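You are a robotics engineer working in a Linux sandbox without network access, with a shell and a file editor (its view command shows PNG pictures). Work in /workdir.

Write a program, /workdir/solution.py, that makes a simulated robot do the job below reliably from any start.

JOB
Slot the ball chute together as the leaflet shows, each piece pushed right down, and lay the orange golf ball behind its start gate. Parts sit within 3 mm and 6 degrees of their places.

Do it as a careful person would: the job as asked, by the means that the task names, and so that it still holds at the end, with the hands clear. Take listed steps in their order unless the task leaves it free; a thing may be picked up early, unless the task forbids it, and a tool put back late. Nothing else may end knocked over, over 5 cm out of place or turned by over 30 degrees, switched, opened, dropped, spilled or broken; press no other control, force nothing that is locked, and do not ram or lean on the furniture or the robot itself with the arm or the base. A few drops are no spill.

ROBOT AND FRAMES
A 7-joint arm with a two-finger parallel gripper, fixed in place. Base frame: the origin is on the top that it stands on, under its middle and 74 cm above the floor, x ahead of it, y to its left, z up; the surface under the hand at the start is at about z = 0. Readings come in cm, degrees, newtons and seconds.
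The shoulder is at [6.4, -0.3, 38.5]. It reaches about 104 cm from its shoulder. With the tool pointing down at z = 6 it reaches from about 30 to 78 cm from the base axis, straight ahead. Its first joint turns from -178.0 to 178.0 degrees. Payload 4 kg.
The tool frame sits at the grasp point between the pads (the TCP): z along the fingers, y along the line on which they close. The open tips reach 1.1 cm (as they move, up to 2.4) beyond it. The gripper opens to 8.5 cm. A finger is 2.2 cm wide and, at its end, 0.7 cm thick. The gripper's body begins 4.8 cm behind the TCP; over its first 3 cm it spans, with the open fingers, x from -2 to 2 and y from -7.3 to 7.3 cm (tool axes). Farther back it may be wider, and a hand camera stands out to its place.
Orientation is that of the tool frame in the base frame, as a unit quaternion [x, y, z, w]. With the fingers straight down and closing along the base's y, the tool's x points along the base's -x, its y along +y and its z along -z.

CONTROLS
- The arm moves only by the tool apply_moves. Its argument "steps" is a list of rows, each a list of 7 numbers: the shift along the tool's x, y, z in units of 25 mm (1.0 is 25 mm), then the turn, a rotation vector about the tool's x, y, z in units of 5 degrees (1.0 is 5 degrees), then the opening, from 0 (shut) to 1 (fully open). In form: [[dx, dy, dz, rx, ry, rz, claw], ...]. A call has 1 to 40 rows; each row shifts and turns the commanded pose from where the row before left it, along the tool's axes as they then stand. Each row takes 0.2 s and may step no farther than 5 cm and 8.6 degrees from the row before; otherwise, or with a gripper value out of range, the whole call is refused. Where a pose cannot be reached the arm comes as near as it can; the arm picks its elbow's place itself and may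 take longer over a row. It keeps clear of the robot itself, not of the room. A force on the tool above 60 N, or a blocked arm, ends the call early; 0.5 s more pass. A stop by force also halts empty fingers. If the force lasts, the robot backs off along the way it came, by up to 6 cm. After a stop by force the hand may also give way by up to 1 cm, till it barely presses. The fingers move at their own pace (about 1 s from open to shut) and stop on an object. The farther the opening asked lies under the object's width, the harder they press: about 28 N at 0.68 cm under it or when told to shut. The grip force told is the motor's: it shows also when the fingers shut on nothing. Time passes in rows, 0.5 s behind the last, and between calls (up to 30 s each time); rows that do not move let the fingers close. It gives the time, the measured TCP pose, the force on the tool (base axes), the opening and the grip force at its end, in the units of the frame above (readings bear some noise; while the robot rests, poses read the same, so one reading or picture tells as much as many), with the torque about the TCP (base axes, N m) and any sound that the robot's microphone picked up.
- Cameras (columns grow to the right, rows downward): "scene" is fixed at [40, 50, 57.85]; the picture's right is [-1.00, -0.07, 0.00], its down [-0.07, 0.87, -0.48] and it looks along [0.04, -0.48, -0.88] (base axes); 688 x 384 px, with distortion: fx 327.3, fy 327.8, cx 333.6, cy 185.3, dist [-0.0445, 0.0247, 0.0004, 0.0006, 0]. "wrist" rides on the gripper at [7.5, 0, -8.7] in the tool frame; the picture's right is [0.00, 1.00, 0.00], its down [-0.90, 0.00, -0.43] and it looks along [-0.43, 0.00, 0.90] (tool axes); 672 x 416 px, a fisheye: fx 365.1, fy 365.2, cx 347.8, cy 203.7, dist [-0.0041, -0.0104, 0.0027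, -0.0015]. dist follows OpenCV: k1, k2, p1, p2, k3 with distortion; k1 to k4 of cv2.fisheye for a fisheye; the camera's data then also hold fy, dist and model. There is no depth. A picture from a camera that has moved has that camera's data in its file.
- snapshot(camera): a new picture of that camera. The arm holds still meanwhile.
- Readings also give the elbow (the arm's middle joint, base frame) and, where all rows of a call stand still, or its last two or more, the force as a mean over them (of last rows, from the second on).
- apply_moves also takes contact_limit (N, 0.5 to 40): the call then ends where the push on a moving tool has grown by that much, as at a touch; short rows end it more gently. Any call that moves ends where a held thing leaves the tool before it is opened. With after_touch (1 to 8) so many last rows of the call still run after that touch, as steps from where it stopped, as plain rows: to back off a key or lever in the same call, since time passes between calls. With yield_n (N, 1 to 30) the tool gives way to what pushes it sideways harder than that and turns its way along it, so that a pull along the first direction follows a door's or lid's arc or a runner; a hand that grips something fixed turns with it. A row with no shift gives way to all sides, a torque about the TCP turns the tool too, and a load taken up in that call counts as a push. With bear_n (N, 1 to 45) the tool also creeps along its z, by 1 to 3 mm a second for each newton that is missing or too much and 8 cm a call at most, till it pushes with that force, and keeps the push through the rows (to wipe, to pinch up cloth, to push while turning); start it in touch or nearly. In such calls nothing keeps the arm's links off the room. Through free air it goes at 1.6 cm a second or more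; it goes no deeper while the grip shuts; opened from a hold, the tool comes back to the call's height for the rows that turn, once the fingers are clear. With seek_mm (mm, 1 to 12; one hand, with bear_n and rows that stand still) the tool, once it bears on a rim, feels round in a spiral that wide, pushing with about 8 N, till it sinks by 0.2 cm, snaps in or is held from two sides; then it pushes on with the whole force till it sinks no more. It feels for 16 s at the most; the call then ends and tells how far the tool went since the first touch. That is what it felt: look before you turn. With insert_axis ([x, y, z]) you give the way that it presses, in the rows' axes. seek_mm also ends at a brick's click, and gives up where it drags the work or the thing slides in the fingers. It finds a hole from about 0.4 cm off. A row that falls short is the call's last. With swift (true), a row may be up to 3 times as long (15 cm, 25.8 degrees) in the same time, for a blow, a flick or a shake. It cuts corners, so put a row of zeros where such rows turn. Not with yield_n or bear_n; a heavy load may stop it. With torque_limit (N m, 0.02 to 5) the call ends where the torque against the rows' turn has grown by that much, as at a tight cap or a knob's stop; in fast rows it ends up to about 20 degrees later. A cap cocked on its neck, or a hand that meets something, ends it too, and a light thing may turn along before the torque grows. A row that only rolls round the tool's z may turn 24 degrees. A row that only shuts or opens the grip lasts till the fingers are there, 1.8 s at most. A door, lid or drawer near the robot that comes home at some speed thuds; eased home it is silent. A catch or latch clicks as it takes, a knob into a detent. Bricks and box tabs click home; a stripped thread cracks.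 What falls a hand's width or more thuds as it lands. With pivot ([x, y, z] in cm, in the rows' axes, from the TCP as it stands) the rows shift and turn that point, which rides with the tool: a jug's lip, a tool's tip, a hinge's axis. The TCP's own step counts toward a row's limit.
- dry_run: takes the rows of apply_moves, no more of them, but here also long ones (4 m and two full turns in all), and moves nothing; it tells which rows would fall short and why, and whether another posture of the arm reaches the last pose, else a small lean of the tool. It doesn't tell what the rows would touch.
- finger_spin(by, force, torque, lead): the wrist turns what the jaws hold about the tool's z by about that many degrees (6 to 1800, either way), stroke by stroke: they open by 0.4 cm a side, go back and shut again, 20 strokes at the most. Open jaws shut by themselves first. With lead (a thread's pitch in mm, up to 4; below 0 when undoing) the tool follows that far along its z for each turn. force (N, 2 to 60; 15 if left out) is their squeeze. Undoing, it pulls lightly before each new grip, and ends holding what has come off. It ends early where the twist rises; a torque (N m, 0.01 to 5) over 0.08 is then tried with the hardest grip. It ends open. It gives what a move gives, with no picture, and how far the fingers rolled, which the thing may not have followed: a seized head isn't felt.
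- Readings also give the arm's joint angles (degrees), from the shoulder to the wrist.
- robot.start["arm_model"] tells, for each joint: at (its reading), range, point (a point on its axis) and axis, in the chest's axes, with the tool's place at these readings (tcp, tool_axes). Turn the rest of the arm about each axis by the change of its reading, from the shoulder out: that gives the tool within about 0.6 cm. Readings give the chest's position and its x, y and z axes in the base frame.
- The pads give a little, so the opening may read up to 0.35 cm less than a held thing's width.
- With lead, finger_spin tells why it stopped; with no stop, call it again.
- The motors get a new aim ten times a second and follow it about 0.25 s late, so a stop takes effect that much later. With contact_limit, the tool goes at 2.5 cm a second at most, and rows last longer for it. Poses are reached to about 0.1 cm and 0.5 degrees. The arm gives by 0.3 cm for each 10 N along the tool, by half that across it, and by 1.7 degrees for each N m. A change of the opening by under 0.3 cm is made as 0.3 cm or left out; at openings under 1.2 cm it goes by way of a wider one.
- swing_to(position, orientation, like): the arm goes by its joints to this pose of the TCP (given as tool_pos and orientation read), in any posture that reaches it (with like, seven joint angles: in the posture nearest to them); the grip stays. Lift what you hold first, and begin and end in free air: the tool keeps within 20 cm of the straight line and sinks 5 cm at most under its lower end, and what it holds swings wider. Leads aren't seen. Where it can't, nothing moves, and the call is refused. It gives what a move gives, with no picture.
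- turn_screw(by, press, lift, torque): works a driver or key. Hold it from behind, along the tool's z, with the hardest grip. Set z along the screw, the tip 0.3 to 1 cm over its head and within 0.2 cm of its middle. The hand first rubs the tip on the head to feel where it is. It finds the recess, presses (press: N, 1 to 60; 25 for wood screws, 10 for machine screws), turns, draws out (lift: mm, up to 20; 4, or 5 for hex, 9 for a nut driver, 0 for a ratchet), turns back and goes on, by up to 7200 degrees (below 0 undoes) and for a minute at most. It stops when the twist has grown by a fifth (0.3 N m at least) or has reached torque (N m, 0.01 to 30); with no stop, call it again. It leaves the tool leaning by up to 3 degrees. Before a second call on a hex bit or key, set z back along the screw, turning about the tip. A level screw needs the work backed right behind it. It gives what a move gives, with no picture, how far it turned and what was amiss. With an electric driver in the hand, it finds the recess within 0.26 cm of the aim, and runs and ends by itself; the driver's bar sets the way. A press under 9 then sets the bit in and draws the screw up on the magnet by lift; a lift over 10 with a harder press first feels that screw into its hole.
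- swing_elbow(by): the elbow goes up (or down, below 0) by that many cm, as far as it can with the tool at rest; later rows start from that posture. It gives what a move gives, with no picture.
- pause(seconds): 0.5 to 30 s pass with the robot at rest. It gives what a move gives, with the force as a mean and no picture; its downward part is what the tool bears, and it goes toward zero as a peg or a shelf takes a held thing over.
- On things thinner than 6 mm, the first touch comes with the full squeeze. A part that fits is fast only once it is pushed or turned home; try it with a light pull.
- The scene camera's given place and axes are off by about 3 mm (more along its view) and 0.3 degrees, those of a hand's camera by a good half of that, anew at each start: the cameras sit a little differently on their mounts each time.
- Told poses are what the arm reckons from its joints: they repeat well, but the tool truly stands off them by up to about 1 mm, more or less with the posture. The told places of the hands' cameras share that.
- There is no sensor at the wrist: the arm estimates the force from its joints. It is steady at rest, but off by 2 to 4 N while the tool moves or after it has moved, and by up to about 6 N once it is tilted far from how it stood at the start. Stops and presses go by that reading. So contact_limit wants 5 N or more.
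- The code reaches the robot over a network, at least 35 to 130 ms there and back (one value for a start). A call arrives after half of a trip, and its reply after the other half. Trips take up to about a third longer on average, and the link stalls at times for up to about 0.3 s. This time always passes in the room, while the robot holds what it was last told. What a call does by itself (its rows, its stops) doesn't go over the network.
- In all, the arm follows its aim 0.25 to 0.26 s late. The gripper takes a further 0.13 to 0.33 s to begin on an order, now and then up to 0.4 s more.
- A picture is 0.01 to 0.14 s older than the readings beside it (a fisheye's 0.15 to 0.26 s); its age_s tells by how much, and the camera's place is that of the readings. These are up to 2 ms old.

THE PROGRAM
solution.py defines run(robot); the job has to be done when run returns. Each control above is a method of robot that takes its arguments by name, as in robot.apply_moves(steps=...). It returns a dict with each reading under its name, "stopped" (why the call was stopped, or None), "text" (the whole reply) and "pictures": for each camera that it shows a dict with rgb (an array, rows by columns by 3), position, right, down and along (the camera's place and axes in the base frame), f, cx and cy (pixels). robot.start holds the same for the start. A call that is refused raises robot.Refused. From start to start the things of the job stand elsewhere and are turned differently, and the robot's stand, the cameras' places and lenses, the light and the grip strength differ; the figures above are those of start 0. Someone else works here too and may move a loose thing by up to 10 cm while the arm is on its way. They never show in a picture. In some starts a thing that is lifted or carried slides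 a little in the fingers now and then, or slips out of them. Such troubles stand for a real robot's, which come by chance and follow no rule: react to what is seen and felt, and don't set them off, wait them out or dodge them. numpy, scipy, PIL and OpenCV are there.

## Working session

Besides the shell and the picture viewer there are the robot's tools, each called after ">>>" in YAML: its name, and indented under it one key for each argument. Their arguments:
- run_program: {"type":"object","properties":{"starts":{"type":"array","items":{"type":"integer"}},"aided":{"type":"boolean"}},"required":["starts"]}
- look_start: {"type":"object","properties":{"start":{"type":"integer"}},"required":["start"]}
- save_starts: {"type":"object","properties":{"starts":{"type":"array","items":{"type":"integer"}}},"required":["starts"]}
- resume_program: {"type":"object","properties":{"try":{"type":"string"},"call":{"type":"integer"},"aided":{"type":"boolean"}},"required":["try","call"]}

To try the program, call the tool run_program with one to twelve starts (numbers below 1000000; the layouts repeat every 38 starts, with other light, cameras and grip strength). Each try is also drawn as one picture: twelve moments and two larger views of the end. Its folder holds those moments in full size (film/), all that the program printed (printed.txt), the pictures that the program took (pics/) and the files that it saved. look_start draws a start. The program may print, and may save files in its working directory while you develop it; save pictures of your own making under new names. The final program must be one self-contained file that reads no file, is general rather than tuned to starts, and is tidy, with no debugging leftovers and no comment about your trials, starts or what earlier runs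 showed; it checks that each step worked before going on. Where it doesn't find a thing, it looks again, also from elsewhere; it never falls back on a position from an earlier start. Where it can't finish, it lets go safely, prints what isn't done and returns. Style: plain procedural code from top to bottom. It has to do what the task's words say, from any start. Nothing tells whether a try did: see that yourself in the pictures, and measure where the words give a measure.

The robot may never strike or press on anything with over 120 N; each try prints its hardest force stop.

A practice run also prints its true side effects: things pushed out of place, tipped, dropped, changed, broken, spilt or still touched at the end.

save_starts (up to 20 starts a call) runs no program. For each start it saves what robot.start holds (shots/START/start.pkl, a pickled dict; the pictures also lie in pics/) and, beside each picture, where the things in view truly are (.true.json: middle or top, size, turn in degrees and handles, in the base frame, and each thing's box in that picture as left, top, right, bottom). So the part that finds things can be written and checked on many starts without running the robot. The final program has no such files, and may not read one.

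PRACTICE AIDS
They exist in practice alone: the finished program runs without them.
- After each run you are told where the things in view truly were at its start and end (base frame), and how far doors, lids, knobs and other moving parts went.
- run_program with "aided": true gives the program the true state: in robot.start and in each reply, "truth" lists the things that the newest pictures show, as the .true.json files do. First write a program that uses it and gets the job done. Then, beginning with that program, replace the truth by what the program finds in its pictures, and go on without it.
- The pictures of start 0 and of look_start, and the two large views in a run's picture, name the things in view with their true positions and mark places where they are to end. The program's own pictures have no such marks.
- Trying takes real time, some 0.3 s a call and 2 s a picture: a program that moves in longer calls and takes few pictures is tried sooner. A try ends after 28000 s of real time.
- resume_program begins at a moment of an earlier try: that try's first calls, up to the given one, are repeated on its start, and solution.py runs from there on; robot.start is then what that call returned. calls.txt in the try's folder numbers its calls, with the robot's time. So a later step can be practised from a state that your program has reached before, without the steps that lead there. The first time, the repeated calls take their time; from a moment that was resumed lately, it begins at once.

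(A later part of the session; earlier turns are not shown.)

```bash
cd /workdir && cat src/c_search.py src/d_motion.py
```

```text
# ---------------------------------------------------------------- searching for shapes

RANDOM = np.random.default_rng(0)


def edge_distances(job, view, sought):
    """For eight directions, each pixel's distance to an edge that runs that way and belongs to no other known thing."""
    slopes = np.stack([cv2.Sobel(view["image"], cv2.CV_32F, *order) for order in ((1, 0), (0, 1))])
    dx, dy = np.take_along_axis(slopes, norm(slopes, axis=0).argmax(-1)[None, ..., None], -1)[..., 0]
    edges = cv2.Canny(dx.astype(np.int16), dy.astype(np.int16), 22, 45, L2gradient=True) * view["free"]
    for name, pose in job["poses"].items():
        if name != sought:
            lines = pixels_of(job, view, placed(pose, visible_edges(job, view, name, pose)))
            cv2.polylines(edges, list(np.round(lines).astype(np.int32)), False, 0, 6 if name in SEATS else 3)
    direction = np.degrees(np.arctan2(dx, -dy))
    others = [(edges == 0) | (abs(wrapped(2 * direction - 45 * k)) > 40) for k in range(8)]
    return np.array([cv2.distanceTransform(other.astype(np.uint8), cv2.DIST_L2, 3) for other in others])


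def edge_scores(job, view, distances, name, poses, tolerance):
    """How well a thing's outline meets the view's edges in each of many poses; clutter counts for little."""
    edges = SHAPES[name]["edges"]
    edges = edges[edges[:, 2, 2] > 0, :2]
    ends = edges[::1 + len(edges) // 60].reshape(-1, 3).astype(np.float32)
    local = (inv(camera_of(job, view)) @ poses).astype(np.float32)
    if name in SEATS:
        from_behind = (local[:, :3, 2] * local[:, :3, 3]).sum(1) > 0
        local[from_behind, :3, 3] -= CARD * local[from_behind, :3, 2]
    reach = 1 + tolerance * view["lens"]["f"] / np.median(norm(local[:, :3, 3], axis=1))
    nearness = np.maximum(1 - distances / reach, 0)
    nearness = np.array([near - 0.7 * cv2.blur(near, (int(6 * reach),) * 2) for near in nearness]) * view["free"]
    scores = []
    for some in np.array_split(local, 1 + len(local) // 500):
        pixels = lens_pixels(view["lens"], ends @ some[:, :3, :3].transpose(0, 2, 1) + some[:, None, :3, 3])
        along = pixels[:, 1::2] - pixels[:, ::2]
        way = np.round(np.arctan2(along[..., 1], along[..., 0]) * 8 / np.pi).astype(int) % 8
        cell = np.clip(pixels[:, ::2] + along / 2 + 0.5, 0, np.array(view["free"].shape[::-1]) - 1).astype(int)
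        scores.append(nearness[way, cell[..., 1], cell[..., 0]].mean(1))
    return np.concatenate(scores)


def poses_from(steps):
    """Poses from rows of a shift and a rotation vector."""
    poses = np.tile(np.eye(4), (len(steps), 1, 1))
    poses[:, :3, :3] = Rotation.from_rotvec(np.radians(steps[:, 3:])).as_matrix()
    poses[:, :3, 3] = steps[:, :3]
    return poses


def shaken(poses, pivot, spread, axes):
    """Each pose shifted and turned at random about a point of the thing; spread is along the given axes."""
    steps = RANDOM.normal(size=(len(poses), 6)) * spread
    moves = poses_from((steps.reshape(-1, 3) @ axes[:3, :3].T).reshape(-1, 6))
    pivots = poses[:, :3, :3] @ pivot + poses[:, :3, 3]
    moves[:, :3, 3] += pivots - (moves[:, :3, :3] @ pivots[..., None])[..., 0]
    return moves @ poses


def climb(rate, guesses, pivot, spread, axes):
    """Improves the most promising guesses in ever finer steps; rate(poses, fineness) scores them. Best first."""
    poses, scores = guesses, rate(guesses, 1.5)
    for share, size in ((1, 1.2), (0.7, 0.9), (0.4, 0.7), (0.2, 0.5), (0.1, 0.35), (0.05, 0.25), (0, 0.15), (0, 0.1)):
        poses = poses[np.argsort(-scores)[:12 + int(share * len(guesses) / 250)]]
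        trials = shaken(np.repeat(poses, 40, 0), pivot, size * np.array(spread), axes)
        trials[::40] = poses
        scores = rate(trials, size).reshape(-1, 40)
        poses, scores = trials[40 * np.arange(len(poses)) + scores.argmax(1)], scores.max(1)
    return poses[np.argsort(-scores)]


def search_poses(job, views, name, guesses, spread, axes=np.eye(4)):
    distances = [edge_distances(job, view, name) for view in views]

    def rate(poses, tolerance):
        return sum(edge_scores(job, *pair, name, poses, tolerance) for pair in zip(views, distances))

    return climb(rate, guesses, SHAPES[name]["middle"], spread, axes)


def best_fit(job, views, name, poses, spread, axes=np.eye(4)):
    """Fits each of the poses and gives the one that most edges bear out; a piece can't lie within another thing."""
    def merit(pose):
        sunk = -room_at(job, placed(pose, points_of(name)), name) if name in SEATS else 0
        return sum(found - 0.45 for found in edges_found(job, views, name, pose)) - 400 * np.clip(sunk - 0.2, 0, 0.5).mean()

    return max((fit_pose(job, views, name, pose, spread, axes) for pose in poses), key=merit)


def find_level(job, views, name, centre, radius):
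    """Searches for a thing that stands level at the centre's height, within the radius round it."""
    count = 20000 + int(25 * radius ** 2)
    guesses = poses_from(RANDOM.uniform(-1, 1, (count, 6)) * (radius, radius, 0, 0, 0, 180) + (*centre, 0, 0, 0))
    return best_fit(job, views, name, search_poses(job, views, name, guesses, (0.7, 0.7, 0, 0, 0, 2.5)), LEVEL)


def find_piece(job, views, name, centre):
    """Searches round the centre for a piece that lies or leans anyhow."""
    count = 200000
    tilt = np.where(RANDOM.random(count) < 0.4, RANDOM.normal(0, 8, count), RANDOM.uniform(0, 90, count))
    angles = [RANDOM.uniform(0, 360, count), tilt + RANDOM.choice((0, 180), count), RANDOM.uniform(0, 360, count)]
    guesses = np.tile(np.eye(4), (count, 1, 1))
    guesses[:, :3, :3] = Rotation.from_euler("zxz", np.transpose(angles), degrees=True).as_matrix()
    guesses[:, :2, 3] = centre[:2] + RANDOM.normal(0, 10, (count, 2)) - guesses[:, :2, :3] @ SHAPES[name]["middle"]
    ground = RANDOM.choice((0.4, 2.3, 4, 6), count, p=(0.45, 0.45, 0.06, 0.04))
    guesses[:, 2, 3] = ground - (guesses[:, 2, :3] @ points_of(name)[::9].T).min(1)
    return best_fit(job, views, name, search_poses(job, views, name, guesses, (0.6, 0.6, 0.4, 7, 7, 5)), FREE)


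def find_ball(job, views, centre):
    """Tries each orange patch as the ball, at the distance that its size tells, if there is room for it there."""
    guesses = []
    for view in views:
        hue, saturation, value = cv2.split(cv2.cvtColor(view["image"], cv2.COLOR_RGB2HSV))
        orange = ((hue > 12) & (hue < 37) & (saturation > 0.58) & (value > 50)).astype(np.uint8)
        for patch in cv2.findContours(orange, cv2.RETR_EXTERNAL, cv2.CHAIN_APPROX_NONE)[0]:
            rim = patch[sample(view["free"], patch) > 0]
            if cv2.contourArea(patch) > 150 and len(rim) > 25:
                rays = unit(rays_of(view, rim))
                cones = np.linalg.pinv(RANDOM.choice(rays, (200, 3))).sum(2)
                angles = np.arccos(np.clip(rays @ unit(cones).T, -1, 1))
                widths = np.arccos(np.clip(1 / norm(cones, axis=1), 0, 0.9999))
                best = (abs(angles - widths) < 0.003).sum(0).argmax()
                distances = BALL_RADIUS / np.sin(widths[best] + np.array([0, 0.004, 0.008]))
                guesses += list(placed(camera_of(job, view), unit(cones[best]) * distances[:, None]))
    guesses = [shift(*guess) for guess in guesses if room_at(job, guess[None], "ball")[0] > -1]
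    return best_fit(job, views, "ball", [shift(*centre), *guesses], (2, 2, 2, 0.01, 0.01, 0.01))


# ---------------------------------------------------------------- how a thing sits in the fingers

def flute_image(view, blur):
    """The fine pattern down the picture's columns, with the shading taken out."""
    light = np.log(view["image"].mean(2) + 20)
    return cv2.GaussianBlur(light, (1, 0), 0, sigmaY=blur) - cv2.GaussianBlur(light, (1, 0), 0, sigmaY=3 + 2 * blur)


def rim_points(job, view, name, pose):
    """Points across a pinched piece's cut edge, in its own frame, for each picture row that shows that edge."""
    ring = np.array(SHAPES[name]["slabs"][0][0][0])
    line = np.vstack([np.linspace(a, b, int(norm(b - a) / 0.02) + 1) for a, b in zip(ring, np.roll(ring, -1, 0))])
    line = np.column_stack([line, np.zeros(len(line))])
    toward = unit(placed(inv(pose), camera_of(job, view)[:3, 3]) - line)
    sight = line[:, None] + toward[:, None] * np.arange(0.3, 12, 0.1)[:, None]
    line = line[(distance_to(name, np.eye(4), sight) > 0).all(1)]
    rows, first = np.unique(np.round(pixels_of(job, view, placed(pose, line))[:, 1]), return_index=True)
    line = line[first[(rows > 0) & (rows < len(view["image"]))][8:-8]]
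    return (line[:, None] + np.linspace(-0.22, 0.22, 5)[:, None] * Z).reshape(-1, 3)


def match_flutes(job, view, held):
    """Follows a pinched piece, which the camera sees edge on, by the pattern of its corrugated edge."""
    before = held["first view"]
    points = rim_points(job, before, held["name"], before["tool"] @ held["first place"])

    def patterns(shown, places, size):
        local = (inv(camera_of(job, shown)) @ shown["tool"] @ places).astype(np.float32)
        some = points[::1 if size < 0.5 else 3].astype(np.float32)
        pixels = lens_pixels(shown["lens"], some @ local[:, :3, :3].transpose(0, 2, 1) + local[:, None, :3, 3])
        return unit(np.tanh(8 * sample(flute_image(shown, 0.6 + size), pixels)))

    def rate(places, size):
        return patterns(view, places, size) @ patterns(before, held["first place"][None], size)[0]

    pivot = placed(inv(held["place"]), Z)
    for count, slid, spread in ((300, 0, (0.05, 0, 0.05, 0, 0.3, 0)), (25000, 1, (0.8, 0, 1.2, 0, 6, 0))):
        guesses = shaken(np.tile(shift(0, 0, slid) @ held["place"], (count, 1, 1)), pivot, spread, np.eye(4))
        best = climb(rate, guesses, pivot, (0.12, 0.02, 0.15, 0, 1.0, 0), np.eye(4))[:1]
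        likeness = rate(best, 0.1)[0]
        if likeness > 0.75:
            break
    unmoved = rate(held["place"][None], 0.1)[0] > likeness - 0.08
    return held["place"] if unmoved else best[0], likeness


def match_outline(job, view, held):
    """Follows a thing that is held by its rim, so that the camera sees its face."""
    name, tool, spread = held["name"], view["tool"], (1, 0.1, 1, 5, 8, 0.5)
    pose = fit_pose(job, [view], name, tool @ held["place"], spread, tool)
    if name == "ball":
        pose[:3, 3] = find_ball(job, [view], pose[:3, 3])[:3, 3]
    else:
        guesses = shaken(np.tile(pose, (15000, 1, 1)), placed(inv(held["place"]), Z), (0.8, 0, 0.8, 5, 12, 0), tool)
        poses = search_poses(job, [view], name, guesses, (0.3, 0, 0.3, 2, 3, 0), tool)
        pose = best_fit(job, [view], name, [pose, *poses[:6]], spread, tool)
        pose = best_fit(job, [view], name, [pose @ shift(x, 0, 0) for x in (0, 0.45, -0.45)], spread, tool)
    return inv(tool) @ pose, support(job, [view], name, pose)


# ---------------------------------------------------------------- reach and room

SHOULDER = np.array([6.0, 0.0, 38.5])
UPPER_ARM, FOREARM, WRIST_TO_TCP = 42.1, 31.4, 30.95
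SHORTEST_REACH, LONGEST_REACH = 28.0, 72.3
DOWN = turn(X, 180)


def wrist_of(tool):
    """With the elbow up: the wrist's distance from the shoulder, its bend and its roll."""
    span = tool[:3, 3] - WRIST_TO_TCP * tool[:3, 2] - SHOULDER
    reach = norm(span)
    angle = np.arccos(np.clip((reach ** 2 + FOREARM ** 2 - UPPER_ARM ** 2) / (2 * reach * FOREARM), -1, 1))
    forearm = (np.cos(angle) * span / reach + np.sin(angle) * unit(span * span[2] - Z * reach ** 2)) @ tool[:3, :3]
    return reach, np.degrees(np.arccos(np.clip(forearm[2], -1, 1))), heading(forearm)


def lean_of(tool):
    """The rotation vector that takes the tool's z from straight down to where it points."""
    return unit(np.array([tool[1, 2], -tool[0, 2], 0])) * np.degrees(np.arccos(np.clip(-tool[2, 2], -1, 1)))


def strain(tool):
    """How awkward a pose is for the arm; infinite where it is out of reach."""
    lean = norm(lean_of(tool))
    reach, bend, roll = wrist_of(tool)
    if lean > 62 or not SHORTEST_REACH < reach < LONGEST_REACH or bend > 112 or abs(roll) > 170:
        return np.inf
    return (lean / 35) ** 2 + (roll / 150) ** 4 + max(25 - bend, 0) / 10


def within_reach(tool):
    """The pose, leaning and if need be shifted as far as the arm's length asks."""
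    outward = unit((tool[:3, 3] - SHOULDER) * (1, 1, 0)) * (1 if wrist_of(tool)[0] > SHORTEST_REACH else -1)
    for _ in range(120):
        if SHORTEST_REACH < wrist_of(tool)[0] < LONGEST_REACH:
            break
        if tool[:3, 2] @ outward < 0.6:
            tool = turned_about(tool, tool[:3, 3], np.cross(outward, Z), 1)
        else:
            tool = shift(*-outward) @ tool
    return tool


def room_at(job, points, ignored=None):
    """How far points are from the table, the known things, and the leaflet and the wall behind the board."""
    room = points[..., 2].copy()
    for name, pose in job["poses"].items():
        if name != ignored:
            near = points[..., 2] < placed(pose, points_of(name))[:, 2].max() + 3
            room[near] = np.minimum(room[near], distance_to(name, pose, points[near]))
        if name == "board":
            x, y, z = np.moveaxis(placed(inv(pose), points), -1, 0)
            room = np.min([room, np.max([15.5 + 0.3 * z - y, z - 27, abs(x) - 27], 0), 46 - y], 0)
    return room


def hand_room(job, tools, opening, ignored=None):
    """The least room that the hand has to spare in any of these poses."""
    points, needed = hand_points(round(opening, 1))
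    return (room_at(job, np.array([placed(tool, points) for tool in tools]), ignored) - needed).min()


# ---------------------------------------------------------------- moving

def tool_pose(job):
    pose = shift(*job["bias"] + job["reading"]["tool_pos"])
    pose[:3, :3] = Rotation.from_quat(job["reading"]["orientation"]).as_matrix()
    return pose


def rows_through(job, poses, step, spin):
    """Rows that lead from the commanded pose through these poses, none longer than step or spin."""
    rows, start = [], job["aim"]
    for end in poses:
        way, rotation = end[:3, 3] - start[:3, 3], turn_between(start, end)
        count = int(max(1, np.ceil(norm(way) / step), np.ceil(norm(rotation) / spin)))
        for k in range(count):
            axes = (turn(rotation, k / count) @ start)[:3, :3]
            rows.append([*(way @ axes / count / 2.5), *(rotation @ axes / count / 5), job["opening"] / FULL_OPENING])
        start = end
    return np.array(rows).tolist()


def move(job, poses, step=4.0, **limits):
    """Moves the tool through the poses. False if it was stopped on the way; raises if it lost what it held."""
    rows = rows_through(job, poses, step, min(8.0, 10 * step))
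    for first in range(0, len(rows), 40):
        job["reading"] = job["robot"].apply_moves(steps=rows[first:first + 40], **limits)
        if job["reading"]["stopped"]:
            break
    stopped, held = job["reading"]["stopped"], job["held"]
    job["aim"] = tool_pose(job) if stopped else poses[-1]
    if held:
        job["poses"][held["name"]] = tool_pose(job) @ held["place"]
        if "left the tool" in (stopped or "") or job["reading"]["opening"] < held["least opening"]:
            job["held"] = None
            raise RuntimeError("it slipped out of the fingers")
    return not stopped


def set_fingers(job, opening):
    job["opening"] = opening
    move(job, [job["aim"]] * 2)


def settle(job, target, point=(0, 0, 0)):
    """Corrects the aim until a point that rides with the tool is right over its place."""
    for _ in range(6):
        miss = (placed(target, point) - placed(tool_pose(job), point)) * (1, 1, 0)
        if not 0.025 < norm(miss) < 0.5:
            break
        move(job, [shift(*0.7 * miss) @ job["aim"]])


def crossing(start, end, way_round):
    """Poses along a straight way from start to end; way_round adds whole turns about the vertical."""
    leans = np.array([lean_of(start), lean_of(end)])
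    first, last = (heading((turn(lean, -1) @ pose)[:3, 0]) for lean, pose in zip(leans, (start, end)))
    swing = wrapped(last - first) + 360 * way_round
    count = int(max(norm(end[:3, 3] - start[:3, 3]) / 3, (abs(swing) + norm(leans[1] - leans[0])) / 7.5)) + 2
    return [within_reach(shift(*start[:3, 3] * (1 - s) + end[:3, 3] * s) @ turn((1 - s, s) @ leans, 1)
                         @ turn(Z, first + s * swing) @ DOWN) for s in np.linspace(0, 1, count)]


def way_is_clear(job, poses):
    held = job["held"]
    if not held:
        return hand_room(job, poses, FULL_OPENING) > 0.8
    load = np.array([placed(pose @ held["place"], points_of(held["name"])) for pose in poses])
    return min(hand_room(job, poses, job["opening"], held["name"]), room_at(job, load, held["name"]).min() - 1) > 0.8


def mend_posture(job):
    """Brings the elbow back up and the wrist the usual way round, high in the air, if the arm has wound itself up."""
    joints = job["reading"]["joint angles"]
    if joints[5] < 0 or abs(joints[4]) > 100 or abs(joints[2]) > 70:
        x, y, z = job["aim"][:3, 3]
        high = within_reach(raised(job["aim"], max(0, 34 - z)))
        _, bend, roll = wrist_of(high)
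        if move(job, [high], 2):
            with contextlib.suppress(job["robot"].Refused):
                job["reading"] = job["robot"].swing_to(position=job["reading"]["tool_pos"], orientation=job["reading"]["orientation"],
                                                       like=[heading((x, y)), 30, 0, 80, 0, bend, roll])
                job["aim"] = tool_pose(job)


def travel(job, target):
    """Goes up as far as needed to pass everything, across, and down to the target."""
    mend_posture(job)
    start = job["aim"]

    def over(height, way_round):
        return crossing(raised(start, height - start[2, 3]), raised(target, height - target[2, 3]), way_round)

    def worst_roll(way_round):
        rolls = [job["reading"]["joint angles"][6]] + [wrist_of(pose)[2] for pose in over(20, way_round)]
        return abs(np.unwrap(rolls, period=360)[-1])

    lowest = max(start[2, 3], target[2, 3])
    for way_round in sorted((0, -1, 1), key=worst_roll)[:2]:
        for height in np.arange(lowest, max(lowest + 1, 45), 2):
            way = over(height, way_round)
            if way_is_clear(job, way):
                break
        rows = rows_through(job, way[::1 + len(way) // 12] + [way[-1], target], 100, 180)
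        if "would fall short" not in job["robot"].dry_run(steps=rows):
            if not move(job, way + [target]):
                raise RuntimeError("the arm was stopped on its way")
            return
    raise RuntimeError("the arm can't get there")
```

```bash
cd /workdir && cat src/e_plan.py
```

```text
# ---------------------------------------------------------------- choosing grips

APPROACH = 5.0
PINCH_OPENING = 2.5

# Where the pads may pinch a piece's faces: x, y and the turn of the hand that suits the spot best.
PINCH_SPOTS = {"tall brace": [(0, 6.4, 0)], "short brace": [(0, 1.7, 0)], "gate": [(0, 3.6, 0)],
               "first side": [(-3.6, 7.58, -SLOPE)], "second side": [(-3.6, 7.58, -SLOPE)]}

# Where they may span a piece from edge to edge: x, y, the direction in which they close and the width there.
SIDE_SPANS = [(x, (13.17 - 0.728 * x) / 4.06, 80, (13.17 - 0.728 * x) / 2.06 + 0.15) for x in (1.5, 5.5, 8.5)]
SPAN_SPOTS = {"tall brace": [(0, 8.9, 0, 2.0), (3.9, 3.61, 90, 7.22), (-3.9, 3.61, 90, 7.22)],
              "short brace": [(0, 0.96, 90, 4.12), (3.7, 1.51, 90, 3.02), (-3.7, 1.51, 90, 3.02)],
              "gate": [(x, 3.62, 90, 4.36) for x in (0, 1.4, -1.4)],
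              "bed": [(x, 0, 90, 4.5) for x in (6, 9, 13, 18)],
              "first side": SIDE_SPANS, "second side": SIDE_SPANS}


def make_grip(tool, width, pinch, cost):
    return {"tool": tool, "width": width, "pinch": pinch, "cost": cost,
            "open": PINCH_OPENING if pinch else min(width + 1.2, FULL_OPENING)}


def grips_of(name):
    """The ways to hold a thing, each with the tool's pose in the thing's own frame."""
    if name == "ball":
        return [make_grip(turn(Z, yaw) @ DOWN @ turn(Y, pitch) @ turn(X, roll) @ shift(0, 0, -1.45), 2 * BALL_RADIUS, False, 0)
                for yaw, pitch, roll in itertools.product(range(0, 360, 45), (0, 20, -20), (0, 15, -15))]
    grips = []
    for (x, y, best), angle, flip in itertools.product(PINCH_SPOTS.get(name, ()), range(-90, 91, 10), (0, 180)):
        tool = shift(x, y, 0) @ turn(Z, best + angle) @ turn(X, 90) @ turn(Z, flip) @ shift(0, 0, -1.4)
        grips.append(make_grip(tool, CARD, True, abs(angle) / 30))
    rolls = (0, 4, -4, 8, -8, 12, -12, 15, -15) if name == "bed" else (0,)
    for rank, (x, y, direction, width) in enumerate(SPAN_SPOTS[name]):
        for face, flip, pitch, roll, depth in itertools.product((0, 180), (0, 180), (0, 20, -20, 35, -35, 45, -45, 55, -55),
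                                                                rolls, (0.25, 0.9)):
            back = tip_reach(width) - (depth - 1.1 * abs(np.sin(np.radians(pitch)))) / np.cos(np.radians(pitch))
            tool = shift(x, y, 0) @ turn(Z, direction - 90 + flip) @ turn(X, face + roll) @ turn(Y, pitch) @ shift(0, 0, -back)
            grips.append(make_grip(tool, width, False, 0.3 * rank + abs(roll) / 5 + 2 * (0.9 - depth)))
    return grips


def twins_of(name):
    """The turns after which a thing looks the same."""
    if name == "ball":
        return [turn(Y, pitch) @ turn(Z, yaw) for pitch in (0, -SLOPE, SLOPE) for yaw in range(0, 360, 45)]
    return [np.eye(4), turn(Y, 180)] if name in ("tall brace", "short brace", "gate") else [np.eye(4)]


def goals_of(name):
    """The places in the chute at which to let a thing go, as (what carries it, its pose on that, the kind of place)."""
    seat = shift(-0.35, 0, 0.85) @ BALL_SEAT if name == "ball" else SEATS[name]
    return [("base", seat @ twin, "seat") for twin in twins_of(name)]


def slot_places(name):
    """The ways in which a piece can stand in the racks' slots: on an end or upright."""
    poses = []
    if "brace" in name:
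        poses += [RACKED[name] @ twin for twin in twins_of(name)]
    if "side" in name:
        poses.append(RACKED[name] @ shift(0.6, 0.8, 0) @ turn(Z, 4.2))
    for angle, flip in itertools.product((0, 90, -90) if name == "gate" else (90, -90), (0, 180)):
        turned = turn(Y, flip) @ turn(Z, angle)
        x, y, _ = placed(turned, points_of(name)).T
        foot = x[y < y.min() + 1.7]
        if foot.min() < middle_of(name, turned)[0] < foot.max():
            for slot_x, slot_y, length in RACK_SLOTS:
                play = (length - np.ptp(foot)) / 2 - 0.4
                for along in () if play < 0 else (0,) if play < 2 else (-play, 0, play):
                    poses.append(shift(slot_x, slot_y + along, SLOT_FLOOR) @ ACROSS
                                 @ shift(-(foot.min() + foot.max()) / 2, -y.min(), 0) @ turned)
    return [("board", pose, "slot") for pose in poses]


def flat_places(name):
    """The ways in which a piece can lie on the battens, on a rack or on the base."""
    if name == "bed" or "side" in name:
        spots, yaws = [("board", 21.5, 0.5, 2.0), ("board", -21, 0, 2.6), ("board", -5, -10, 2.2)], range(0, 360, 90)
    else:
        spots, yaws = [("base", 3, 0, 0), ("board", -5, -9, 2.2), ("board", -21, -6, 2.6)], range(0, 360, 45)
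    return [(carrier, shift(x, y, z + CARD / 2) @ turn(Z, yaw) @ turn(X, face) @ shift(*-SHAPES[name]["middle"]), "flat")
            for (carrier, x, y, z), yaw, face in itertools.product(spots, yaws, (0, 180))]


def stopovers_of(job, name):
    """The free places where a piece can be put down to be gripped anew."""
    free = []
    for carrier, pose, kind in [] if name == "ball" else slot_places(name) + flat_places(name):
        points = placed(job["poses"][carrier] @ pose, points_of(name))
        others = [other for other in job["poses"] if other not in (name, carrier, "board")]
        if all(distance_to(other, job["poses"][other], points).min() > 0.4 for other in others):
            free.append((carrier, pose, kind))
    return free


def grip_cost(job, name, pose, grip):
    """How good a grip is for taking a thing from this pose or leaving it there; infinite if it won't do."""
    tool = pose @ grip["tool"]
    if tool[2, 2] > -0.4:
        return np.inf
    cost = strain(tool) + 2 * sum(norm(tool - failed) < 0.7 for failed in job["failed"])
    if cost == np.inf:
        return cost
    scene = {"poses": {**job["poses"], name: pose}}
    near = tool @ shift(0, 0, -APPROACH)
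    if hand_room(scene, [tool], grip["open"]) < 0:
        return np.inf
    spare = 0.42 if name == "ball" else 0
    if hand_room(scene, [raised(tool, height) for height in (0, 2, 5)], grip["width"], name) < spare:
        return np.inf
    way = [tool @ shift(0, 0, -APPROACH / 2)] + [raised(near, height) for height in (0, 3, 7)]
    return cost if hand_room(scene, way, grip["open"]) >= 0 else np.inf


def plan_move(job, name):
    """The grip and the place for the first move on the easiest way to bring a thing to its seat."""
    grips, goals = grips_of(name), goals_of(name)

    def costs_at(places):
        poses = [job["poses"][carrier] @ pose for carrier, pose, _ in places]
        return np.reshape([grip_cost(job, name, pose, grip) for pose in poses for grip in grips], (-1, len(grips)))

    effort = np.array([3 + grip["cost"] for grip in grips])
    taking = effort + [grip_cost(job, name, job["poses"][name], grip) for grip in grips]
    places, costs = goals, costs_at(goals)
    if (taking + costs).min() > 11:
        others = stopovers_of(job, name)
        places, costs = goals + others, np.vstack([costs, costs_at(others)])
    remaining = np.where(np.arange(len(places)) < len(goals), 0, np.inf)
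    for _ in range(3):
        remaining = np.minimum(remaining, (costs + effort + (costs + remaining[:, None]).min(0)).min(1))
    totals = taking + costs + remaining[:, None]
    if totals.min() == np.inf:
        raise LookupError(f"the hand can't get hold of the {name} where it lies")
    place, grip = np.unravel_index(totals.argmin(), totals.shape)
    return grips[grip], places[place]
```

```bash
cd /workdir && cat src/f_job.py
```

```text
# ---------------------------------------------------------------- looking

SURE = 0.55


def wrist_view(job):
    job["reading"] = job["robot"].pause(seconds=0.5)
    picture = job["robot"].snapshot(camera="wrist")["pictures"]["wrist"]
    return make_view(picture, tool_pose(job), job["reading"]["opening"])


def views_from(job, tools):
    """Pictures, with the fingers out of the way, from those of the poses that the arm gets to."""
    views = []
    for tool in tools:
        try:
            travel(job, within_reach(tool))
        except RuntimeError:
            continue
        if job["opening"] < FULL_OPENING and not job["held"]:
            set_fingers(job, FULL_OPENING)
        views.append(wrist_view(job))
    if not views:
        raise RuntimeError("the arm can't get there to look")
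    return views


def look_at(job, point, facing, height, spacing):
    """Two pictures from either side over a point and a slanting one; the camera faces along the given line."""
    tools = [shift(point[0], point[1], height) @ turn(Z, heading(facing) + flip) @ DOWN for flip in (0, 180)]
    tool = min(tools, key=lambda pose: abs(wrist_of(pose)[2]))
    slanting = min(tool @ shift(9, 0, 1) @ turn(Y, -20), tool @ shift(-12, 0, 1) @ turn(Y, 30), key=strain)
    tools = sorted([tool @ shift(-1, y, 0) for y in (spacing, -spacing)], key=lambda pose: norm(pose - job["aim"]))
    clear = []
    for tool in (tools[0], slanting, tools[1]):
        higher = (within_reach(raised(tool, extra)) for extra in range(0, 20, 2))
        clear += itertools.islice((pose for pose in higher if hand_room(job, [pose], FULL_OPENING) > 0.9), 1)
    return views_from(job, clear)


def find_board(job):
    """Finds the work board in the first pictures, or else by looking round the table."""
    start = job["robot"].start
    views = [make_view(start["pictures"]["scene"]), make_view(start["pictures"]["wrist"], job["aim"], start["opening"])]
    rise(job)
    for azimuth in (45, 0, 90, -45, -90, None):
        pose = find_level(job, views, "board", SHOULDER * (1, 1, 0), 90)
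        if max(support(job, [view], "board", fit_pose(job, [view], "board", pose, LEVEL)) for view in views) > SURE:
            job["poses"]["board"] = pose
            return
        if azimuth is not None:
            views = views_from(job, [turn(Z, azimuth) @ shift(52, 0, 38) @ DOWN])
            views.append(make_view(job["robot"].snapshot(camera="scene")["pictures"]["scene"]))
    raise RuntimeError("the work board is nowhere to be seen")


def rise(job):
    """Lifts the hand over the leaflet's height, slanting away from the robot's stand if that is in the way."""
    for slant in (0, 0.7, 1.5):
        height = 32 - job["aim"][2, 3]
        if height < 0.5 or move(job, [within_reach(shift(slant * height, 0, height) @ job["aim"])], 2):
            return


def survey(job):
    """Finds the board and the base, and measures the wrist camera's mounting error on them."""
    find_board(job)
    board = job["poses"]["board"]
    first = views_from(job, [board @ shift(0, 0, 32) @ turn(Z, -90) @ DOWN])
    board = job["poses"]["board"] = find_level(job, first, "board", board[:3, 3] * (1, 1, 0), 5)
    base = job["poses"]["base"] = find_level(job, first, "base", placed(board, (BOARD_TOP + BASE_THICKNESS) * Z), 25)
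    job["poses"].update({name: board @ pose for name, pose in RACKED.items()})
    ways = ((-90, 25, 0, 20), (-90, -15, -20, 19), (0, 0, -25, 19), (45, 0, 20, 17))
    views = first + views_from(job, [base @ turn(Z, yaw) @ turn(X, roll) @ turn(Y, -pitch) @ DOWN @ shift(0, 0, -distance)
                                     for yaw, roll, pitch, distance in ways])
    calibrate_mount(job, views)
    job["bias"] = reading_bias(views)
    job["aim"] = shift(*job["bias"]) @ job["aim"]
    job["poses"].update({name: job["poses"]["board"] @ pose for name, pose in RACKED.items()})
    if support(job, views, "base", job["poses"]["base"]) < SURE:
        find_base_again(job)
    job["poses"]["ball"] = find_ball(job, views, board[:3, 3])


def follow(job, carrier, pose):
    """Notes a new pose of the board or the base; the pieces that are slotted into the base go along."""
    change = pose @ inv(job["poses"][carrier])
    for name in [carrier] + (job["done"] if carrier == "base" else []):
        job["poses"][name] = change @ job["poses"][name]


def find_base_again(job):
    base = job["poses"]["base"]
    views = look_at(job, base[:3, 3], job["poses"]["board"][:3, 1], 30, 8)
    scene = {"mount": job["mount"], "poses": {"board": job["poses"]["board"]}}
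    follow(job, "base", find_level(scene, views, "base", base[:3, 3], 20))
    if support(job, views, "base", job["poses"]["base"]) < SURE:
        follow(job, "base", base)
        raise RuntimeError("the chute's base is not to be seen")


def check_carrier(job, views, carrier):
    """Measures the board or the base anew if enough of it shows. False if there is no sign of it where it was."""
    pose = fit_pose(job, views, carrier, job["poses"][carrier], SLIDING)
    found = edges_found(job, views, carrier, pose)
    if sum(found) > max(40, SURE * len(found)):
        follow(job, carrier, pose)
        return True
    return any(support(job, views, name, fit_pose(job, views, name, job["poses"][name], SLIDING, radii=(3, 2))) > SURE
               for name in [carrier] + job["done"])


def inspect(job, name, pose):
    """Looks closely at where a thing is thought to be; notes its pose if it is there."""
    board, middle = job["poses"]["board"], middle_of(name, pose)
    lengthwise = name in ("bed", "first side", "second side") and abs(pose[:3, 0] @ board[:3, 1]) > 0.7
    job["poses"][name] = pose
    views = look_at(job, middle, board[:3, 0 if lengthwise else 1], 16, 11)
    if norm(middle[:2] - job["poses"]["base"][:2, 3]) < 10:
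        check_carrier(job, views, "base")
    del job["poses"][name]
    if name == "ball":
        pose = find_ball(job, views, middle) @ turn(Z, heading(board[:3, 0]))
    else:
        pose = best_fit(job, views, name, [pose @ shift(0, 0, z) for z in (0, 0.35, -0.35)], FREE)
        if support(job, views, name, pose) < 0.7:
            guesses = shaken(np.tile(pose, (8000, 1, 1)), SHAPES[name]["middle"], (0.7, 0.7, 0.7, 6, 6, 6), np.eye(4))
            pose = best_fit(job, views, name, [pose, *search_poses(job, views, name, guesses, (0.3, 0.3, 0.3, 3, 3, 3))], FREE)
    if support(job, views, name, pose) > SURE:
        job["poses"][name] = pose
    return name in job["poses"]


def locate(job, name):
    """Finds a thing: where it was last, else round there, else anywhere on and beside the board."""
    board = job["poses"]["board"]
    centres = [placed(board, (x, y, 0)) for x, y in ((0, 0), (-20, 0), (20, 0), (0, -18), (-38, 0), (38, 0))]
    if name in job["poses"]:
        last = job["poses"][name]
        if inspect(job, name, last):
            return
        centres.insert(0, middle_of(name, last))
    for centre in centres:
        views = look_at(job, centre, board[:3, 1], 26, 11)
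        pose = find_ball(job, views, centre) if name == "ball" else find_piece(job, views, name, centre)
        if support(job, views, name, pose) > SURE and inspect(job, name, pose):
            return
    raise LookupError(f"the {name} is nowhere to be seen")


def is_seated(job, name):
    """Whether the thing, as last seen, is right down in its place."""
    pose = inv(job["poses"]["base"]) @ job["poses"][name]
    if name == "ball":
        return bool((abs(pose[:3, 3] - BALL_SEAT[:3, 3]) < (0.6, 0.6, 0.4)).all())
    seat = SEATS[name]
    miss = middle_of(name, pose) - middle_of(name, seat)
    angle = min(norm(turn_between(seat @ twin, pose)) for twin in twins_of(name))
    return norm(miss) < 0.35 and abs(miss[2]) < 0.2 and angle < 5.5


# ---------------------------------------------------------------- handling

# The heights over its seat at which a piece is lined up anew, each just before it meets a slot.
LINE_UPS = {"tall brace": (1.45,), "short brace": (1.45,), "first side": (7.7, 4.0), "second side": (7.7, 4.0),
            "gate": (3.3, 1.8), "ball": (2.5,)}

# The tries at one place: how far the aim is shifted across the slot and along it.
FEELING = [(0, 0), (0, 0), (0.07, 0.15), (-0.07, -0.15), (0.07, -0.15), (-0.07, 0.15), (0.14, 0), (-0.14, 0)]


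def check_grip(job):
    """Takes a picture and measures from it how the held thing sits in the fingers."""
    view, held = wrist_view(job), job["held"]
    view["tool"] = view["camera"] @ inv(held["first view"]["camera"]) @ held["first view"]["tool"]
    pose = job["poses"].pop(held["name"])
    place, sureness = (match_flutes if held["grip"]["pinch"] else match_outline)(job, view, held)
    if sureness > 0.35:
        held["place"], pose = place, view["tool"] @ place
    job["poses"][held["name"]] = pose
    return view


def pick_up(job, name, grip):
    tool = job["poses"][name] @ grip["tool"]
    job["failed"].append(tool)
    job["opening"] = grip["open"]
    travel(job, tool @ shift(0, 0, -APPROACH))
    if not move(job, [tool], 0.5, contact_limit=10):
        raise RuntimeError("the fingers met something on the way to it")
    settle(job, tool, 2 * Z)
    set_fingers(job, 0 if grip["pinch"] else grip["width"] - (0.7 if name == "ball" else 0.4))
    opening = job["reading"]["opening"]
    if not job["opening"] + 0.12 < opening < grip["width"] + (0.25 if grip["pinch"] else 0.5):
        raise RuntimeError("the fingers did not close on it")
    job["failed"].pop()
    view = wrist_view(job)
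    place = inv(view["tool"]) @ job["poses"][name]
    if name != "ball":
        closing = place[:3, :3] @ grip["tool"][:3, 1]
        place = turned_about(place, 1.4 * Z, np.cross(closing, Y), np.degrees(1))
    place = shift(0, -placed(place @ grip["tool"], 1.4 * Z)[1], 0) @ place
    job["held"] = {"name": name, "grip": grip, "place": place, "first place": place, "first view": view,
                   "least opening": job["opening"] + 0.1}
    if not move(job, [within_reach(raised(job["aim"], 3))], 0.5, contact_limit=20):
        raise RuntimeError("it is stuck")
    check_grip(job)


def line_ups(job, name, place):
    """The poses at which the held thing is lined up on its way down to a place."""
    carrier, pose, kind = place
    goal = job["poses"][carrier] @ pose
    if kind == "seat" and name == "bed":
        brace = job["poses"]["base"] @ SEATS["tall brace"]
        if norm(placed(brace, 10 * Y) - placed(job["poses"]["tall brace"], 10 * Y)) > 0.25:
            brace = job["poses"]["tall brace"]
        return [shift(*placed(brace, height * Y)) @ turn(Z, heading(goal[:3, 0])) for height in (11.3, 10.0)]
    return [raised(goal, height) for height in (LINE_UPS[name] if kind == "seat" else (2.0,))]


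def lower_into(job, place, offset):
    """Lowers the held thing into a place, aside by the offset; True if it got right down."""
    held, (carrier, pose, kind) = job["held"], place
    name, correction = held["name"], np.eye(4)
    for stage in line_ups(job, name, place):
        tool = shift(*offset) @ stage @ inv(held["place"])
        if not move(job, [raised(correction @ tool, job["aim"][2, 3] - tool[2, 3]), correction @ tool], 0.5, contact_limit=12):
            return False
        settle(job, tool, held["place"][:3, 3])
        correction = job["aim"] @ inv(tool)
    goal = job["poses"][carrier] @ pose
    if kind == "seat" and name == "bed":
        check_grip(job)
        if job["poses"][name][2, 3] - stage[2, 3] > 0.3:
            return False
    slotted = name not in ("bed", "ball") and kind != "flat"
    way = np.append(goal[:3, 3] - stage[:3, 3] + 0.3 * slotted * Z, turn_between(stage, goal))
    tools = [correction @ shift(*offset) @ nudged(stage, share * way) @ inv(held["place"]) for share in (0.25, 0.5, 0.75, 1)]
    if move(job, tools, 0.25, contact_limit=14) and slotted:
        for depth in (0.7, 1.0, 1.3):
            move(job, [raised(tools[-1], -depth)], 0.25)
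            if job["reading"]["contact_force"][2] > 10:
                break
    check_grip(job)
    return (middle_of(name, job["poses"][name]) - middle_of(name, goal))[2] < (0.3 if slotted else 0.6)


def release(job):
    grip, job["held"] = job["held"]["grip"], None
    move(job, [raised(job["aim"], max(0, tool_pose(job)[2, 3] - job["aim"][2, 3]))])
    set_fingers(job, min(grip["open"], grip["width"] + 1.1))
    move(job, [job["aim"] @ shift(0, 0, -APPROACH)], 1.0)


def put_down(job, place):
    """Carries the held thing to a place and lets go once it is down; feels round a little where it sticks."""
    held, (carrier, pose, kind) = job["held"], place
    name = held["name"]
    for across, along in FEELING:
        hover = line_ups(job, name, place)[0]
        through = unit(hover[:3, 0 if name in ("bed", "ball") or kind == "flat" else 2] * (1, 1, 0))
        tool = hover @ inv(held["place"])
        if wrist_of(tool)[1] < 12:
            break
        travel(job, within_reach(shift(*2 * tool[:3, 1] + 3 * Z) @ tool))
        if not check_carrier(job, [check_grip(job)], carrier) and carrier == "base":
            find_base_again(job)
        elif lower_into(job, place, across * (2 if name == "bed" else 1) * through + along * np.cross(Z, through)):
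            release(job)
            return
    job["failed"].append(job["poses"][carrier] @ pose @ held["grip"]["tool"])
    raise RuntimeError("it would not go down into its place")


def let_go(job):
    """Frees the hand after a setback: what it holds goes back to its rack, or is set down where it is."""
    if job["held"]:
        name, grip = job["held"]["name"], {**job["held"]["grip"], "tool": inv(job["held"]["place"])}
        places = stopovers_of(job, name)
        costs = [grip_cost(job, name, job["poses"][carrier] @ pose, grip) for carrier, pose, _ in places]
        if min(costs, default=np.inf) < np.inf:
            with contextlib.suppress(RuntimeError):
                put_down(job, places[np.argmin(costs)])
    if job["held"]:
        with contextlib.suppress(RuntimeError):
            name = job["held"]["name"]
            height = placed(job["poses"][name], points_of(name))[:, 2].min() - BOARD_TOP
            move(job, [raised(job["aim"], -height)], 0.3, contact_limit=6)
            release(job)
    if job["opening"] < FULL_OPENING:
        set_fingers(job, min(job["reading"]["opening"] + 1.2, FULL_OPENING))
        move(job, [job["aim"] @ shift(0, 0, -APPROACH)], 1.0)


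def bring_home(job, name):
    """Moves a thing, by way of new grips if it has fallen, until it is seen to sit in its place."""
    for _ in range(12):
        try:
            locate(job, name)
            if is_seated(job, name):
                return
            grip, place = plan_move(job, name)
            pick_up(job, name, grip)
            put_down(job, place)
        except (RuntimeError, job["robot"].Refused) as setback:
            print(f"{name}: {setback}")
            let_go(job)
    raise LookupError(f"no way was found to seat the {name}")


def run(robot):
    job = {"robot": robot, "reading": robot.start, "opening": FULL_OPENING, "mount": np.eye(4), "bias": np.zeros(3),
           "poses": {}, "done": [], "failed": [], "held": None}
    job["aim"] = tool_pose(job)
    steps = [*SEATS, "ball"]
    try:
        survey(job)
        for name in steps:
            bring_home(job, name)
            job["done"].append(name)
    except (LookupError, RuntimeError, robot.Refused) as reason:
        print(f"Stopped: {reason}. Not in place: {', '.join(name for name in steps if name not in job['done'])}.")
    else:
        print("The chute is slotted together and the ball lies behind its gate.")
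    move(job, [within_reach(raised(job["aim"], max(0, 24 - job["aim"][2, 3])))])
```

```bash
cd /workdir && cat build.sh tr.sh dev/trace.py dev/drop.py dev/viz.py dev/ed.py dev/show.py; ls; ls runs | tail -40
```

```text
#!/bin/bash
cd /workdir; cat src/*.py "$@" > solution.py; python -m py_compile solution.py && wc -l solution.py
#!/bin/bash
# usage: tr.sh run [grep pattern]
sed 's/true tilt/t/; s/  */ /g; s/\[ /[/g; s/\([ \[-]\)0\./\1./g; s/stopped in row//; s/the force on the tool changed by as much as was asked; the commanded pose now lies on the row.s line, as far along as the tool got/touch/' /workdir/runs/$1/trace.txt | grep -E "${2:-.}" | cut -c1-${3:-170}


# ================= development tracing (not part of the final program)
import pickle, time, copy, traceback
np.set_printoptions(suppress=True,floatmode='fixed',precision=2,linewidth=220)
_LOG=open('trace.txt','w'); _D={'depth':0,'rec':[],'job':None,'calls':0,'truth':None}
def _six(T,ref=np.eye(4)):
    E=inv(ref)@T; return np.r_[E[:3,3],turn_between(np.eye(4),E)]
def _log(*a):
    j=_D['job']; print('%3d %5.0f'%(_D['calls'],j['reading']['time'] if j else 0),' '*_D['depth'],*a,file=_LOG,flush=True)
_TN={'bed':'chute bed','first side':'chute side','second side':'chute side','gate':'start gate','ball':'orange golf ball','base':'chute base','board':'chute work board'}
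def _true(name,pose):
    if not _D['truth']: return ''
    m=middle_of(name,pose)-(0.9*Z if name=='base' else 0)
    c=[t for t in _D['truth'] if t['name']==_TN.get(name,name)]
    if not c: return ''
    t=min(c,key=lambda t:norm(t['centre']-m))
    return 'ERR %s true tilt %s yaw %s'%((m-t['centre'])@_D['job']['poses']['board'][:3,:3],t['tilt'],t['yaw'])
class _Proxy:
    def __init__(s,r): s.r=r; s.start=r.start; s.Refused=r.Refused
    def __getattr__(s,k):
        def f(**kw):
            r=getattr(s.r,k)(**kw); _D['calls']+=1
            if 'joint angles' in r: _D.setdefault('J',[]).append(r['joint angles'])
            if k=='swing_to': _log('SWING',_D['J'][-2],_D['J'][-1])
            if r.get('truth'): _D['truth']=r['truth']
            if r.get('stopped'): _log('STOP',r['stopped'],r.get('contact_force'),r.get('joint angles'))
            if 'would fall short' in r: _log('DRY',r['would fall short'][:200])
            if 'heard' in r: _log('HEARD',r['heard'])
            if 'contact_force' in r and norm(r['contact_force'])>22: _log('FORCE',r['contact_force'])
            return r
        return f
def _slim(v): return (v['lens'],v['tool'],v.get('opening'))
def _state(job): return {'mount':job['mount'].copy(),'poses':copy.deepcopy(job['poses']),'failed':list(job.get('failed',[])),'done':list(job.get('done',[]))}
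def _wrap(name,before=None,after=None):
    f=globals()[name]
    def g(*a,**k):
        if isinstance(a[0],dict) and 'robot' in a[0]: _D['job']=a[0]
        c=before(*a,**k) if before else None
        _D['depth']+=1
        try: r=f(*a,**k)
        finally: _D['depth']-=1
        if after: after(r,c,*a,**k)
        return r
    globals()[name]=g
_wrap('make_view',None,lambda r,c,p,t=None,o=None:r.update(opening=o))
_wrap('survey',None,lambda r,c,j:_log('survey mount',_six(j['mount']),'bias',j['bias'],'base',_six(j['poses']['base'],j['poses']['board']),j['poses']['base'][2,3].round(2),_true('base',j['poses']['base'])))
def _sup(r,c,j,v,n,p): _D['sup']=round(r,2); _D['pose']=p
_wrap('support',None,_sup)
_wrap('views_from',None,lambda r,c,j,t:_D.update(views=r))
def _insp(r,c,j,n,p):
    q=_D['pose']; _D['rec'].append(('inspect',_D['calls'],n,c,[_slim(v) for v in _D['views']],p,q,_D['truth']))
    s=j['poses']['base']@(BALL_SEAT if n=='ball' else SEATS[n]); m=(middle_of(n,q)-middle_of(n,s))@j['poses']['base'][:3,:3]
    _log('inspect',n,r,_D['sup'],'moved',_six(q,p),'SEAT %s %s'%(m,min((turn_between(s@t,q)@j['poses']['base'][:3,:3] for t in twins_of(n)),key=norm)) if norm(m)<4 else '',_true(n,q))
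_wrap('inspect',lambda j,*a:_state(j),_insp)
def _fp(r,c,j,v,n,ce):
    _D['rec'].append(('find',_D['calls'],n,_state(j),[_slim(x) for x in v],ce,r,_D['truth']))
    _log('find_piece',n,round(support(j,v,n,r),2),_six(r,j['poses']['board']),_true(n,r),'%.0fs'%(time.time()-c))
_wrap('find_piece',lambda *a:time.time(),_fp)
def _m(r,c,j,v,h):
    d=_six(r[0]@inv(h['place']),shift(0,0,1.4)); d[:3]=placed(r[0]@inv(h['place']),1.4*Z)-1.4*Z
    _D['rec'].append(('match',_D['calls'],h['name'],_state(j),[_slim(v),_slim(h['first view'])],{k:x for k,x in h.items() if k!='first view'},r,_D['truth']))
    _log('SLID' if norm(d[:3])>.2 or norm(d[3:])>2 else 'grip',h['name'],round(float(r[1]),2),d,v['opening'],_true(h['name'],v['tool']@r[0]))
_wrap('match_flutes',None,_m); _wrap('match_outline',None,_m)
_wrap('check_carrier',lambda j,v,c:j['poses'][c],lambda r,c,j,v,n:_log('carrier',n,r,_D['sup'],_six(j['poses'][n],c),_true(n,j['poses'][n])) if len(v)==1 or not r else None)
def _pl0(j,n):
    _D['rec'].append(('plan',_D['calls'],n,_state(j))); return time.time()
_wrap('plan_move',_pl0,lambda r,c,j,n:_log('PLAN',n,'pinch' if r[0]['pinch'] else 'span',_six(r[0]['tool']),r[1][2],_six(r[1][1]),'wrist',np.array(wrist_of(j['poses'][n]@r[0]['tool'])),np.array(wrist_of(j['poses'][r[1][0]]@r[1][1]@r[0]['tool'])),'%.0fs'%(time.time()-c)))
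_wrap('set_fingers',None,lambda r,c,j,o:_log('fingers',round(o,2),j['reading']['opening'],j['reading']['gripper_force'],j['reading']['contact_force'],j['reading']['joint angles']) if j['reading']['gripper_force']>1 else None)
_wrap('lower_into',None,lambda r,c,j,p,o:_log('lower' if r else 'BLOCKED',j['held']['name'],o,'miss',(middle_of(j['held']['name'],j['poses'][j['held']['name']])-middle_of(j['held']['name'],j['poses'][p[0]]@p[1]))@j['poses'][p[0]][:3,:3],j['reading']['contact_force']))
_wrap('let_go',lambda j:_log('LETGO',traceback.format_exc().strip().splitlines()[-1]))
_run=run
def run(robot):
    t=time.time()
    try: _run(_Proxy(robot))
    finally:
        _log('real time',round(time.time()-t),np.min(_D['J'],0)[[2,4,5,6]].round().astype(int),np.max(_D['J'],0)[[2,4,5,6]].round().astype(int)); pickle.dump(_D['rec'],open('rec.pkl','wb'))


# ================= development: let pieces fall on purpose to practise the recovery
_move=move; _DR={}
def move(job,poses,step=4.0,**limits):
    if not _DR:
        g=_DR['g']=np.random.default_rng(int(job['robot'].start['pictures']['scene']['rgb'].sum())); _DR['todo']=set(g.choice(_CHOICE,_COUNT,replace=False))
    h=job['held']
    if h and h['name'] in _DR['todo'] and step==4.0 and len(poses)>2:
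        _DR['todo'].discard(h['name']); rows=rows_through(job,poses,step,8.0); k=int(_DR['g'].integers(1,len(rows)+1))
        _log('DROP',h['name'],k,'of',len(rows))
        rows=rows[:k]; rows[-1][6]=min(1,(h['grip']['width']+.7)/8.53)
        for i in range(0,k,40): job['robot'].apply_moves(steps=rows[i:i+40])
        job['robot'].apply_moves(steps=[[0]*6+rows[-1][6:]]*2)
        job['reading']=job['robot'].apply_moves(steps=[[0]*6+[job['opening']/8.53]]*2); job['aim']=tool_pose(job)
        _log('opening',job['reading']['opening'],h['least opening'])
        return _move(job,[job['aim']])
    return _move(job,poses,step,**limits)
_CHOICE,_COUNT=[*SEATS,'ball'],1
import numpy as np, cv2, sys, glob, pickle, time
sys.path.insert(0,'/workdir/dev')
import geo
from geo import stack, save
np.set_printoptions(suppress=True,floatmode='fixed',precision=2,linewidth=200)
exec(''.join(open(f).read() for f in sorted(glob.glob('/workdir/src/*.py'))))
def overlay(job,view,poses=None,sc=2,mask=True):
    im=cv2.resize(np.clip(view['image']*1.2,0,255).astype(np.uint8),None,fx=sc,fy=sc,interpolation=cv2.INTER_CUBIC)
    for name,pose in (poses or job['poses']).items():
        if name not in SHAPES: continue
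        e=placed(pose,visible_edges(job,view,name,pose))
        n,m,c=measure_edges(job,view,e,4)
        for (a,b),mm,cc in zip((pixels_of(job,view,e)+.5)*sc-.5,m,c):
            cv2.line(im,tuple((a*16).astype(int)),tuple(((a*.3+b*.7)*16).astype(int)),(0,255,0) if abs(mm)<1.2 and cc>5 else (255,0,255),1,cv2.LINE_AA,4)
    if mask:
        cs,_=cv2.findContours(view['free'],cv2.RETR_LIST,cv2.CHAIN_APPROX_SIMPLE); cv2.drawContours(im,[(c*sc).astype(np.int32) for c in cs],-1,(0,200,255),1)
    return im
def six(T,ref=np.eye(4)):
    E=inv(ref)@T; return np.r_[E[:3,3],turn_between(np.eye(4),E)]
import json
def true_board(n):
    tr=[t for c in('scene','wrist') for t in json.load(open(f'/workdir/shots/{n%38}/pics/000_{c}.true.json'))['things'] if t['name']=='chute bed'][0]
    return shift(*tr['centre'][:2],0)@turn(Z,tr['yaw']+90)@shift(-21.5,0,0)
def recs(run,kind=None,name=None):
    return [r for r in pickle.load(open(f'/workdir/runs/{run}/rec.pkl','rb')) if (kind is None or r[0]==kind) and (name is None or r[2]==name)]
def crop(job,view,name,pose,size=600,draw=True):
    px=pixels_of(job,view,placed(pose,points_of(name))); lo=np.maximum(px.min(0)-12,0).astype(int); hi=np.minimum(px.max(0)+12,view['free'].shape[::-1]).astype(int)
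    sc=size/max(hi-lo)
    im=overlay(job,view,{name:pose} if draw else {'none':0},sc,False)
    return im[int(lo[1]*sc):int(hi[1]*sc),int(lo[0]*sc):int(hi[0]*sc)]
import re
def sub(f,a,b):
    p='/workdir/src/'+f+'.py'; s=open(p).read(); assert s.count(a)>=1,(f,a); open(p,'w').write(s.replace(a,b))
def func(f,name,text):
    """replace top-level function 'name' by text"""
    p='/workdir/src/'+f+'.py'; s=open(p).read(); i=s.index('def '+name+'(')
    m=re.search(r'\n\n\n',s[i:]); j=i+m.start() if m else len(s)-1
    s=s[:i]+text.strip('\n')+s[j:] if text.strip() else s[:i]+s[j+3:]
    open(p,'w').write(s)
# usage: show.py cols scale run:lo-hi ...
import sys,pickle,cv2,numpy as np
cols,sc=int(sys.argv[1]),float(sys.argv[2]); ims=[]
for a in sys.argv[3:]:
    run,r=a.split(':'); lo,hi=map(int,r.split('-'))
    for x in pickle.load(open(f'/workdir/runs/{run}/rec.pkl','rb')):
        if x[0]!='plan' and lo<=x[1]<=hi:
            for v in (x[4][:1] if x[0]=='match' else x[4]):
                im=cv2.resize(v[0]['rgb'],None,fx=sc,fy=sc,interpolation=cv2.INTER_AREA); cv2.putText(im,f'{x[1]} {x[0]} {x[2]}',(4,14),0,.45,(255,255,0),1); ims.append(im)
ims+=[ims[0]*0]*(-len(ims)%cols)
cv2.imwrite('/tmp/m.png',np.vstack([np.hstack(ims[i:i+cols]) for i in range(0,len(ims),cols)])[...,::-1])
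__pycache__
build.sh
dev
pics
runs
shots
solution.py
src
start0
t1.py
t2.py
t3.py
t4.py
t5.py
t6.py
tr.sh
010_start21
010_start4
010_start6
010_start7
011_start21
012_start24
013_start16
013_start25
014_start16
014_start25
015_start11
015_start12
015_start20
015_start25
016_start59
016_start75
017_start40
017_start41
017_start42
017_start43
017_start44
017_start45
017_start46
017_start47
017_start48
017_start51
017_start52
017_start54
018_start45
018_start47
018_start48
018_start54
018_start55
018_start56
018_start57
018_start60
018_start61
018_start62
018_start64
018_start65
```

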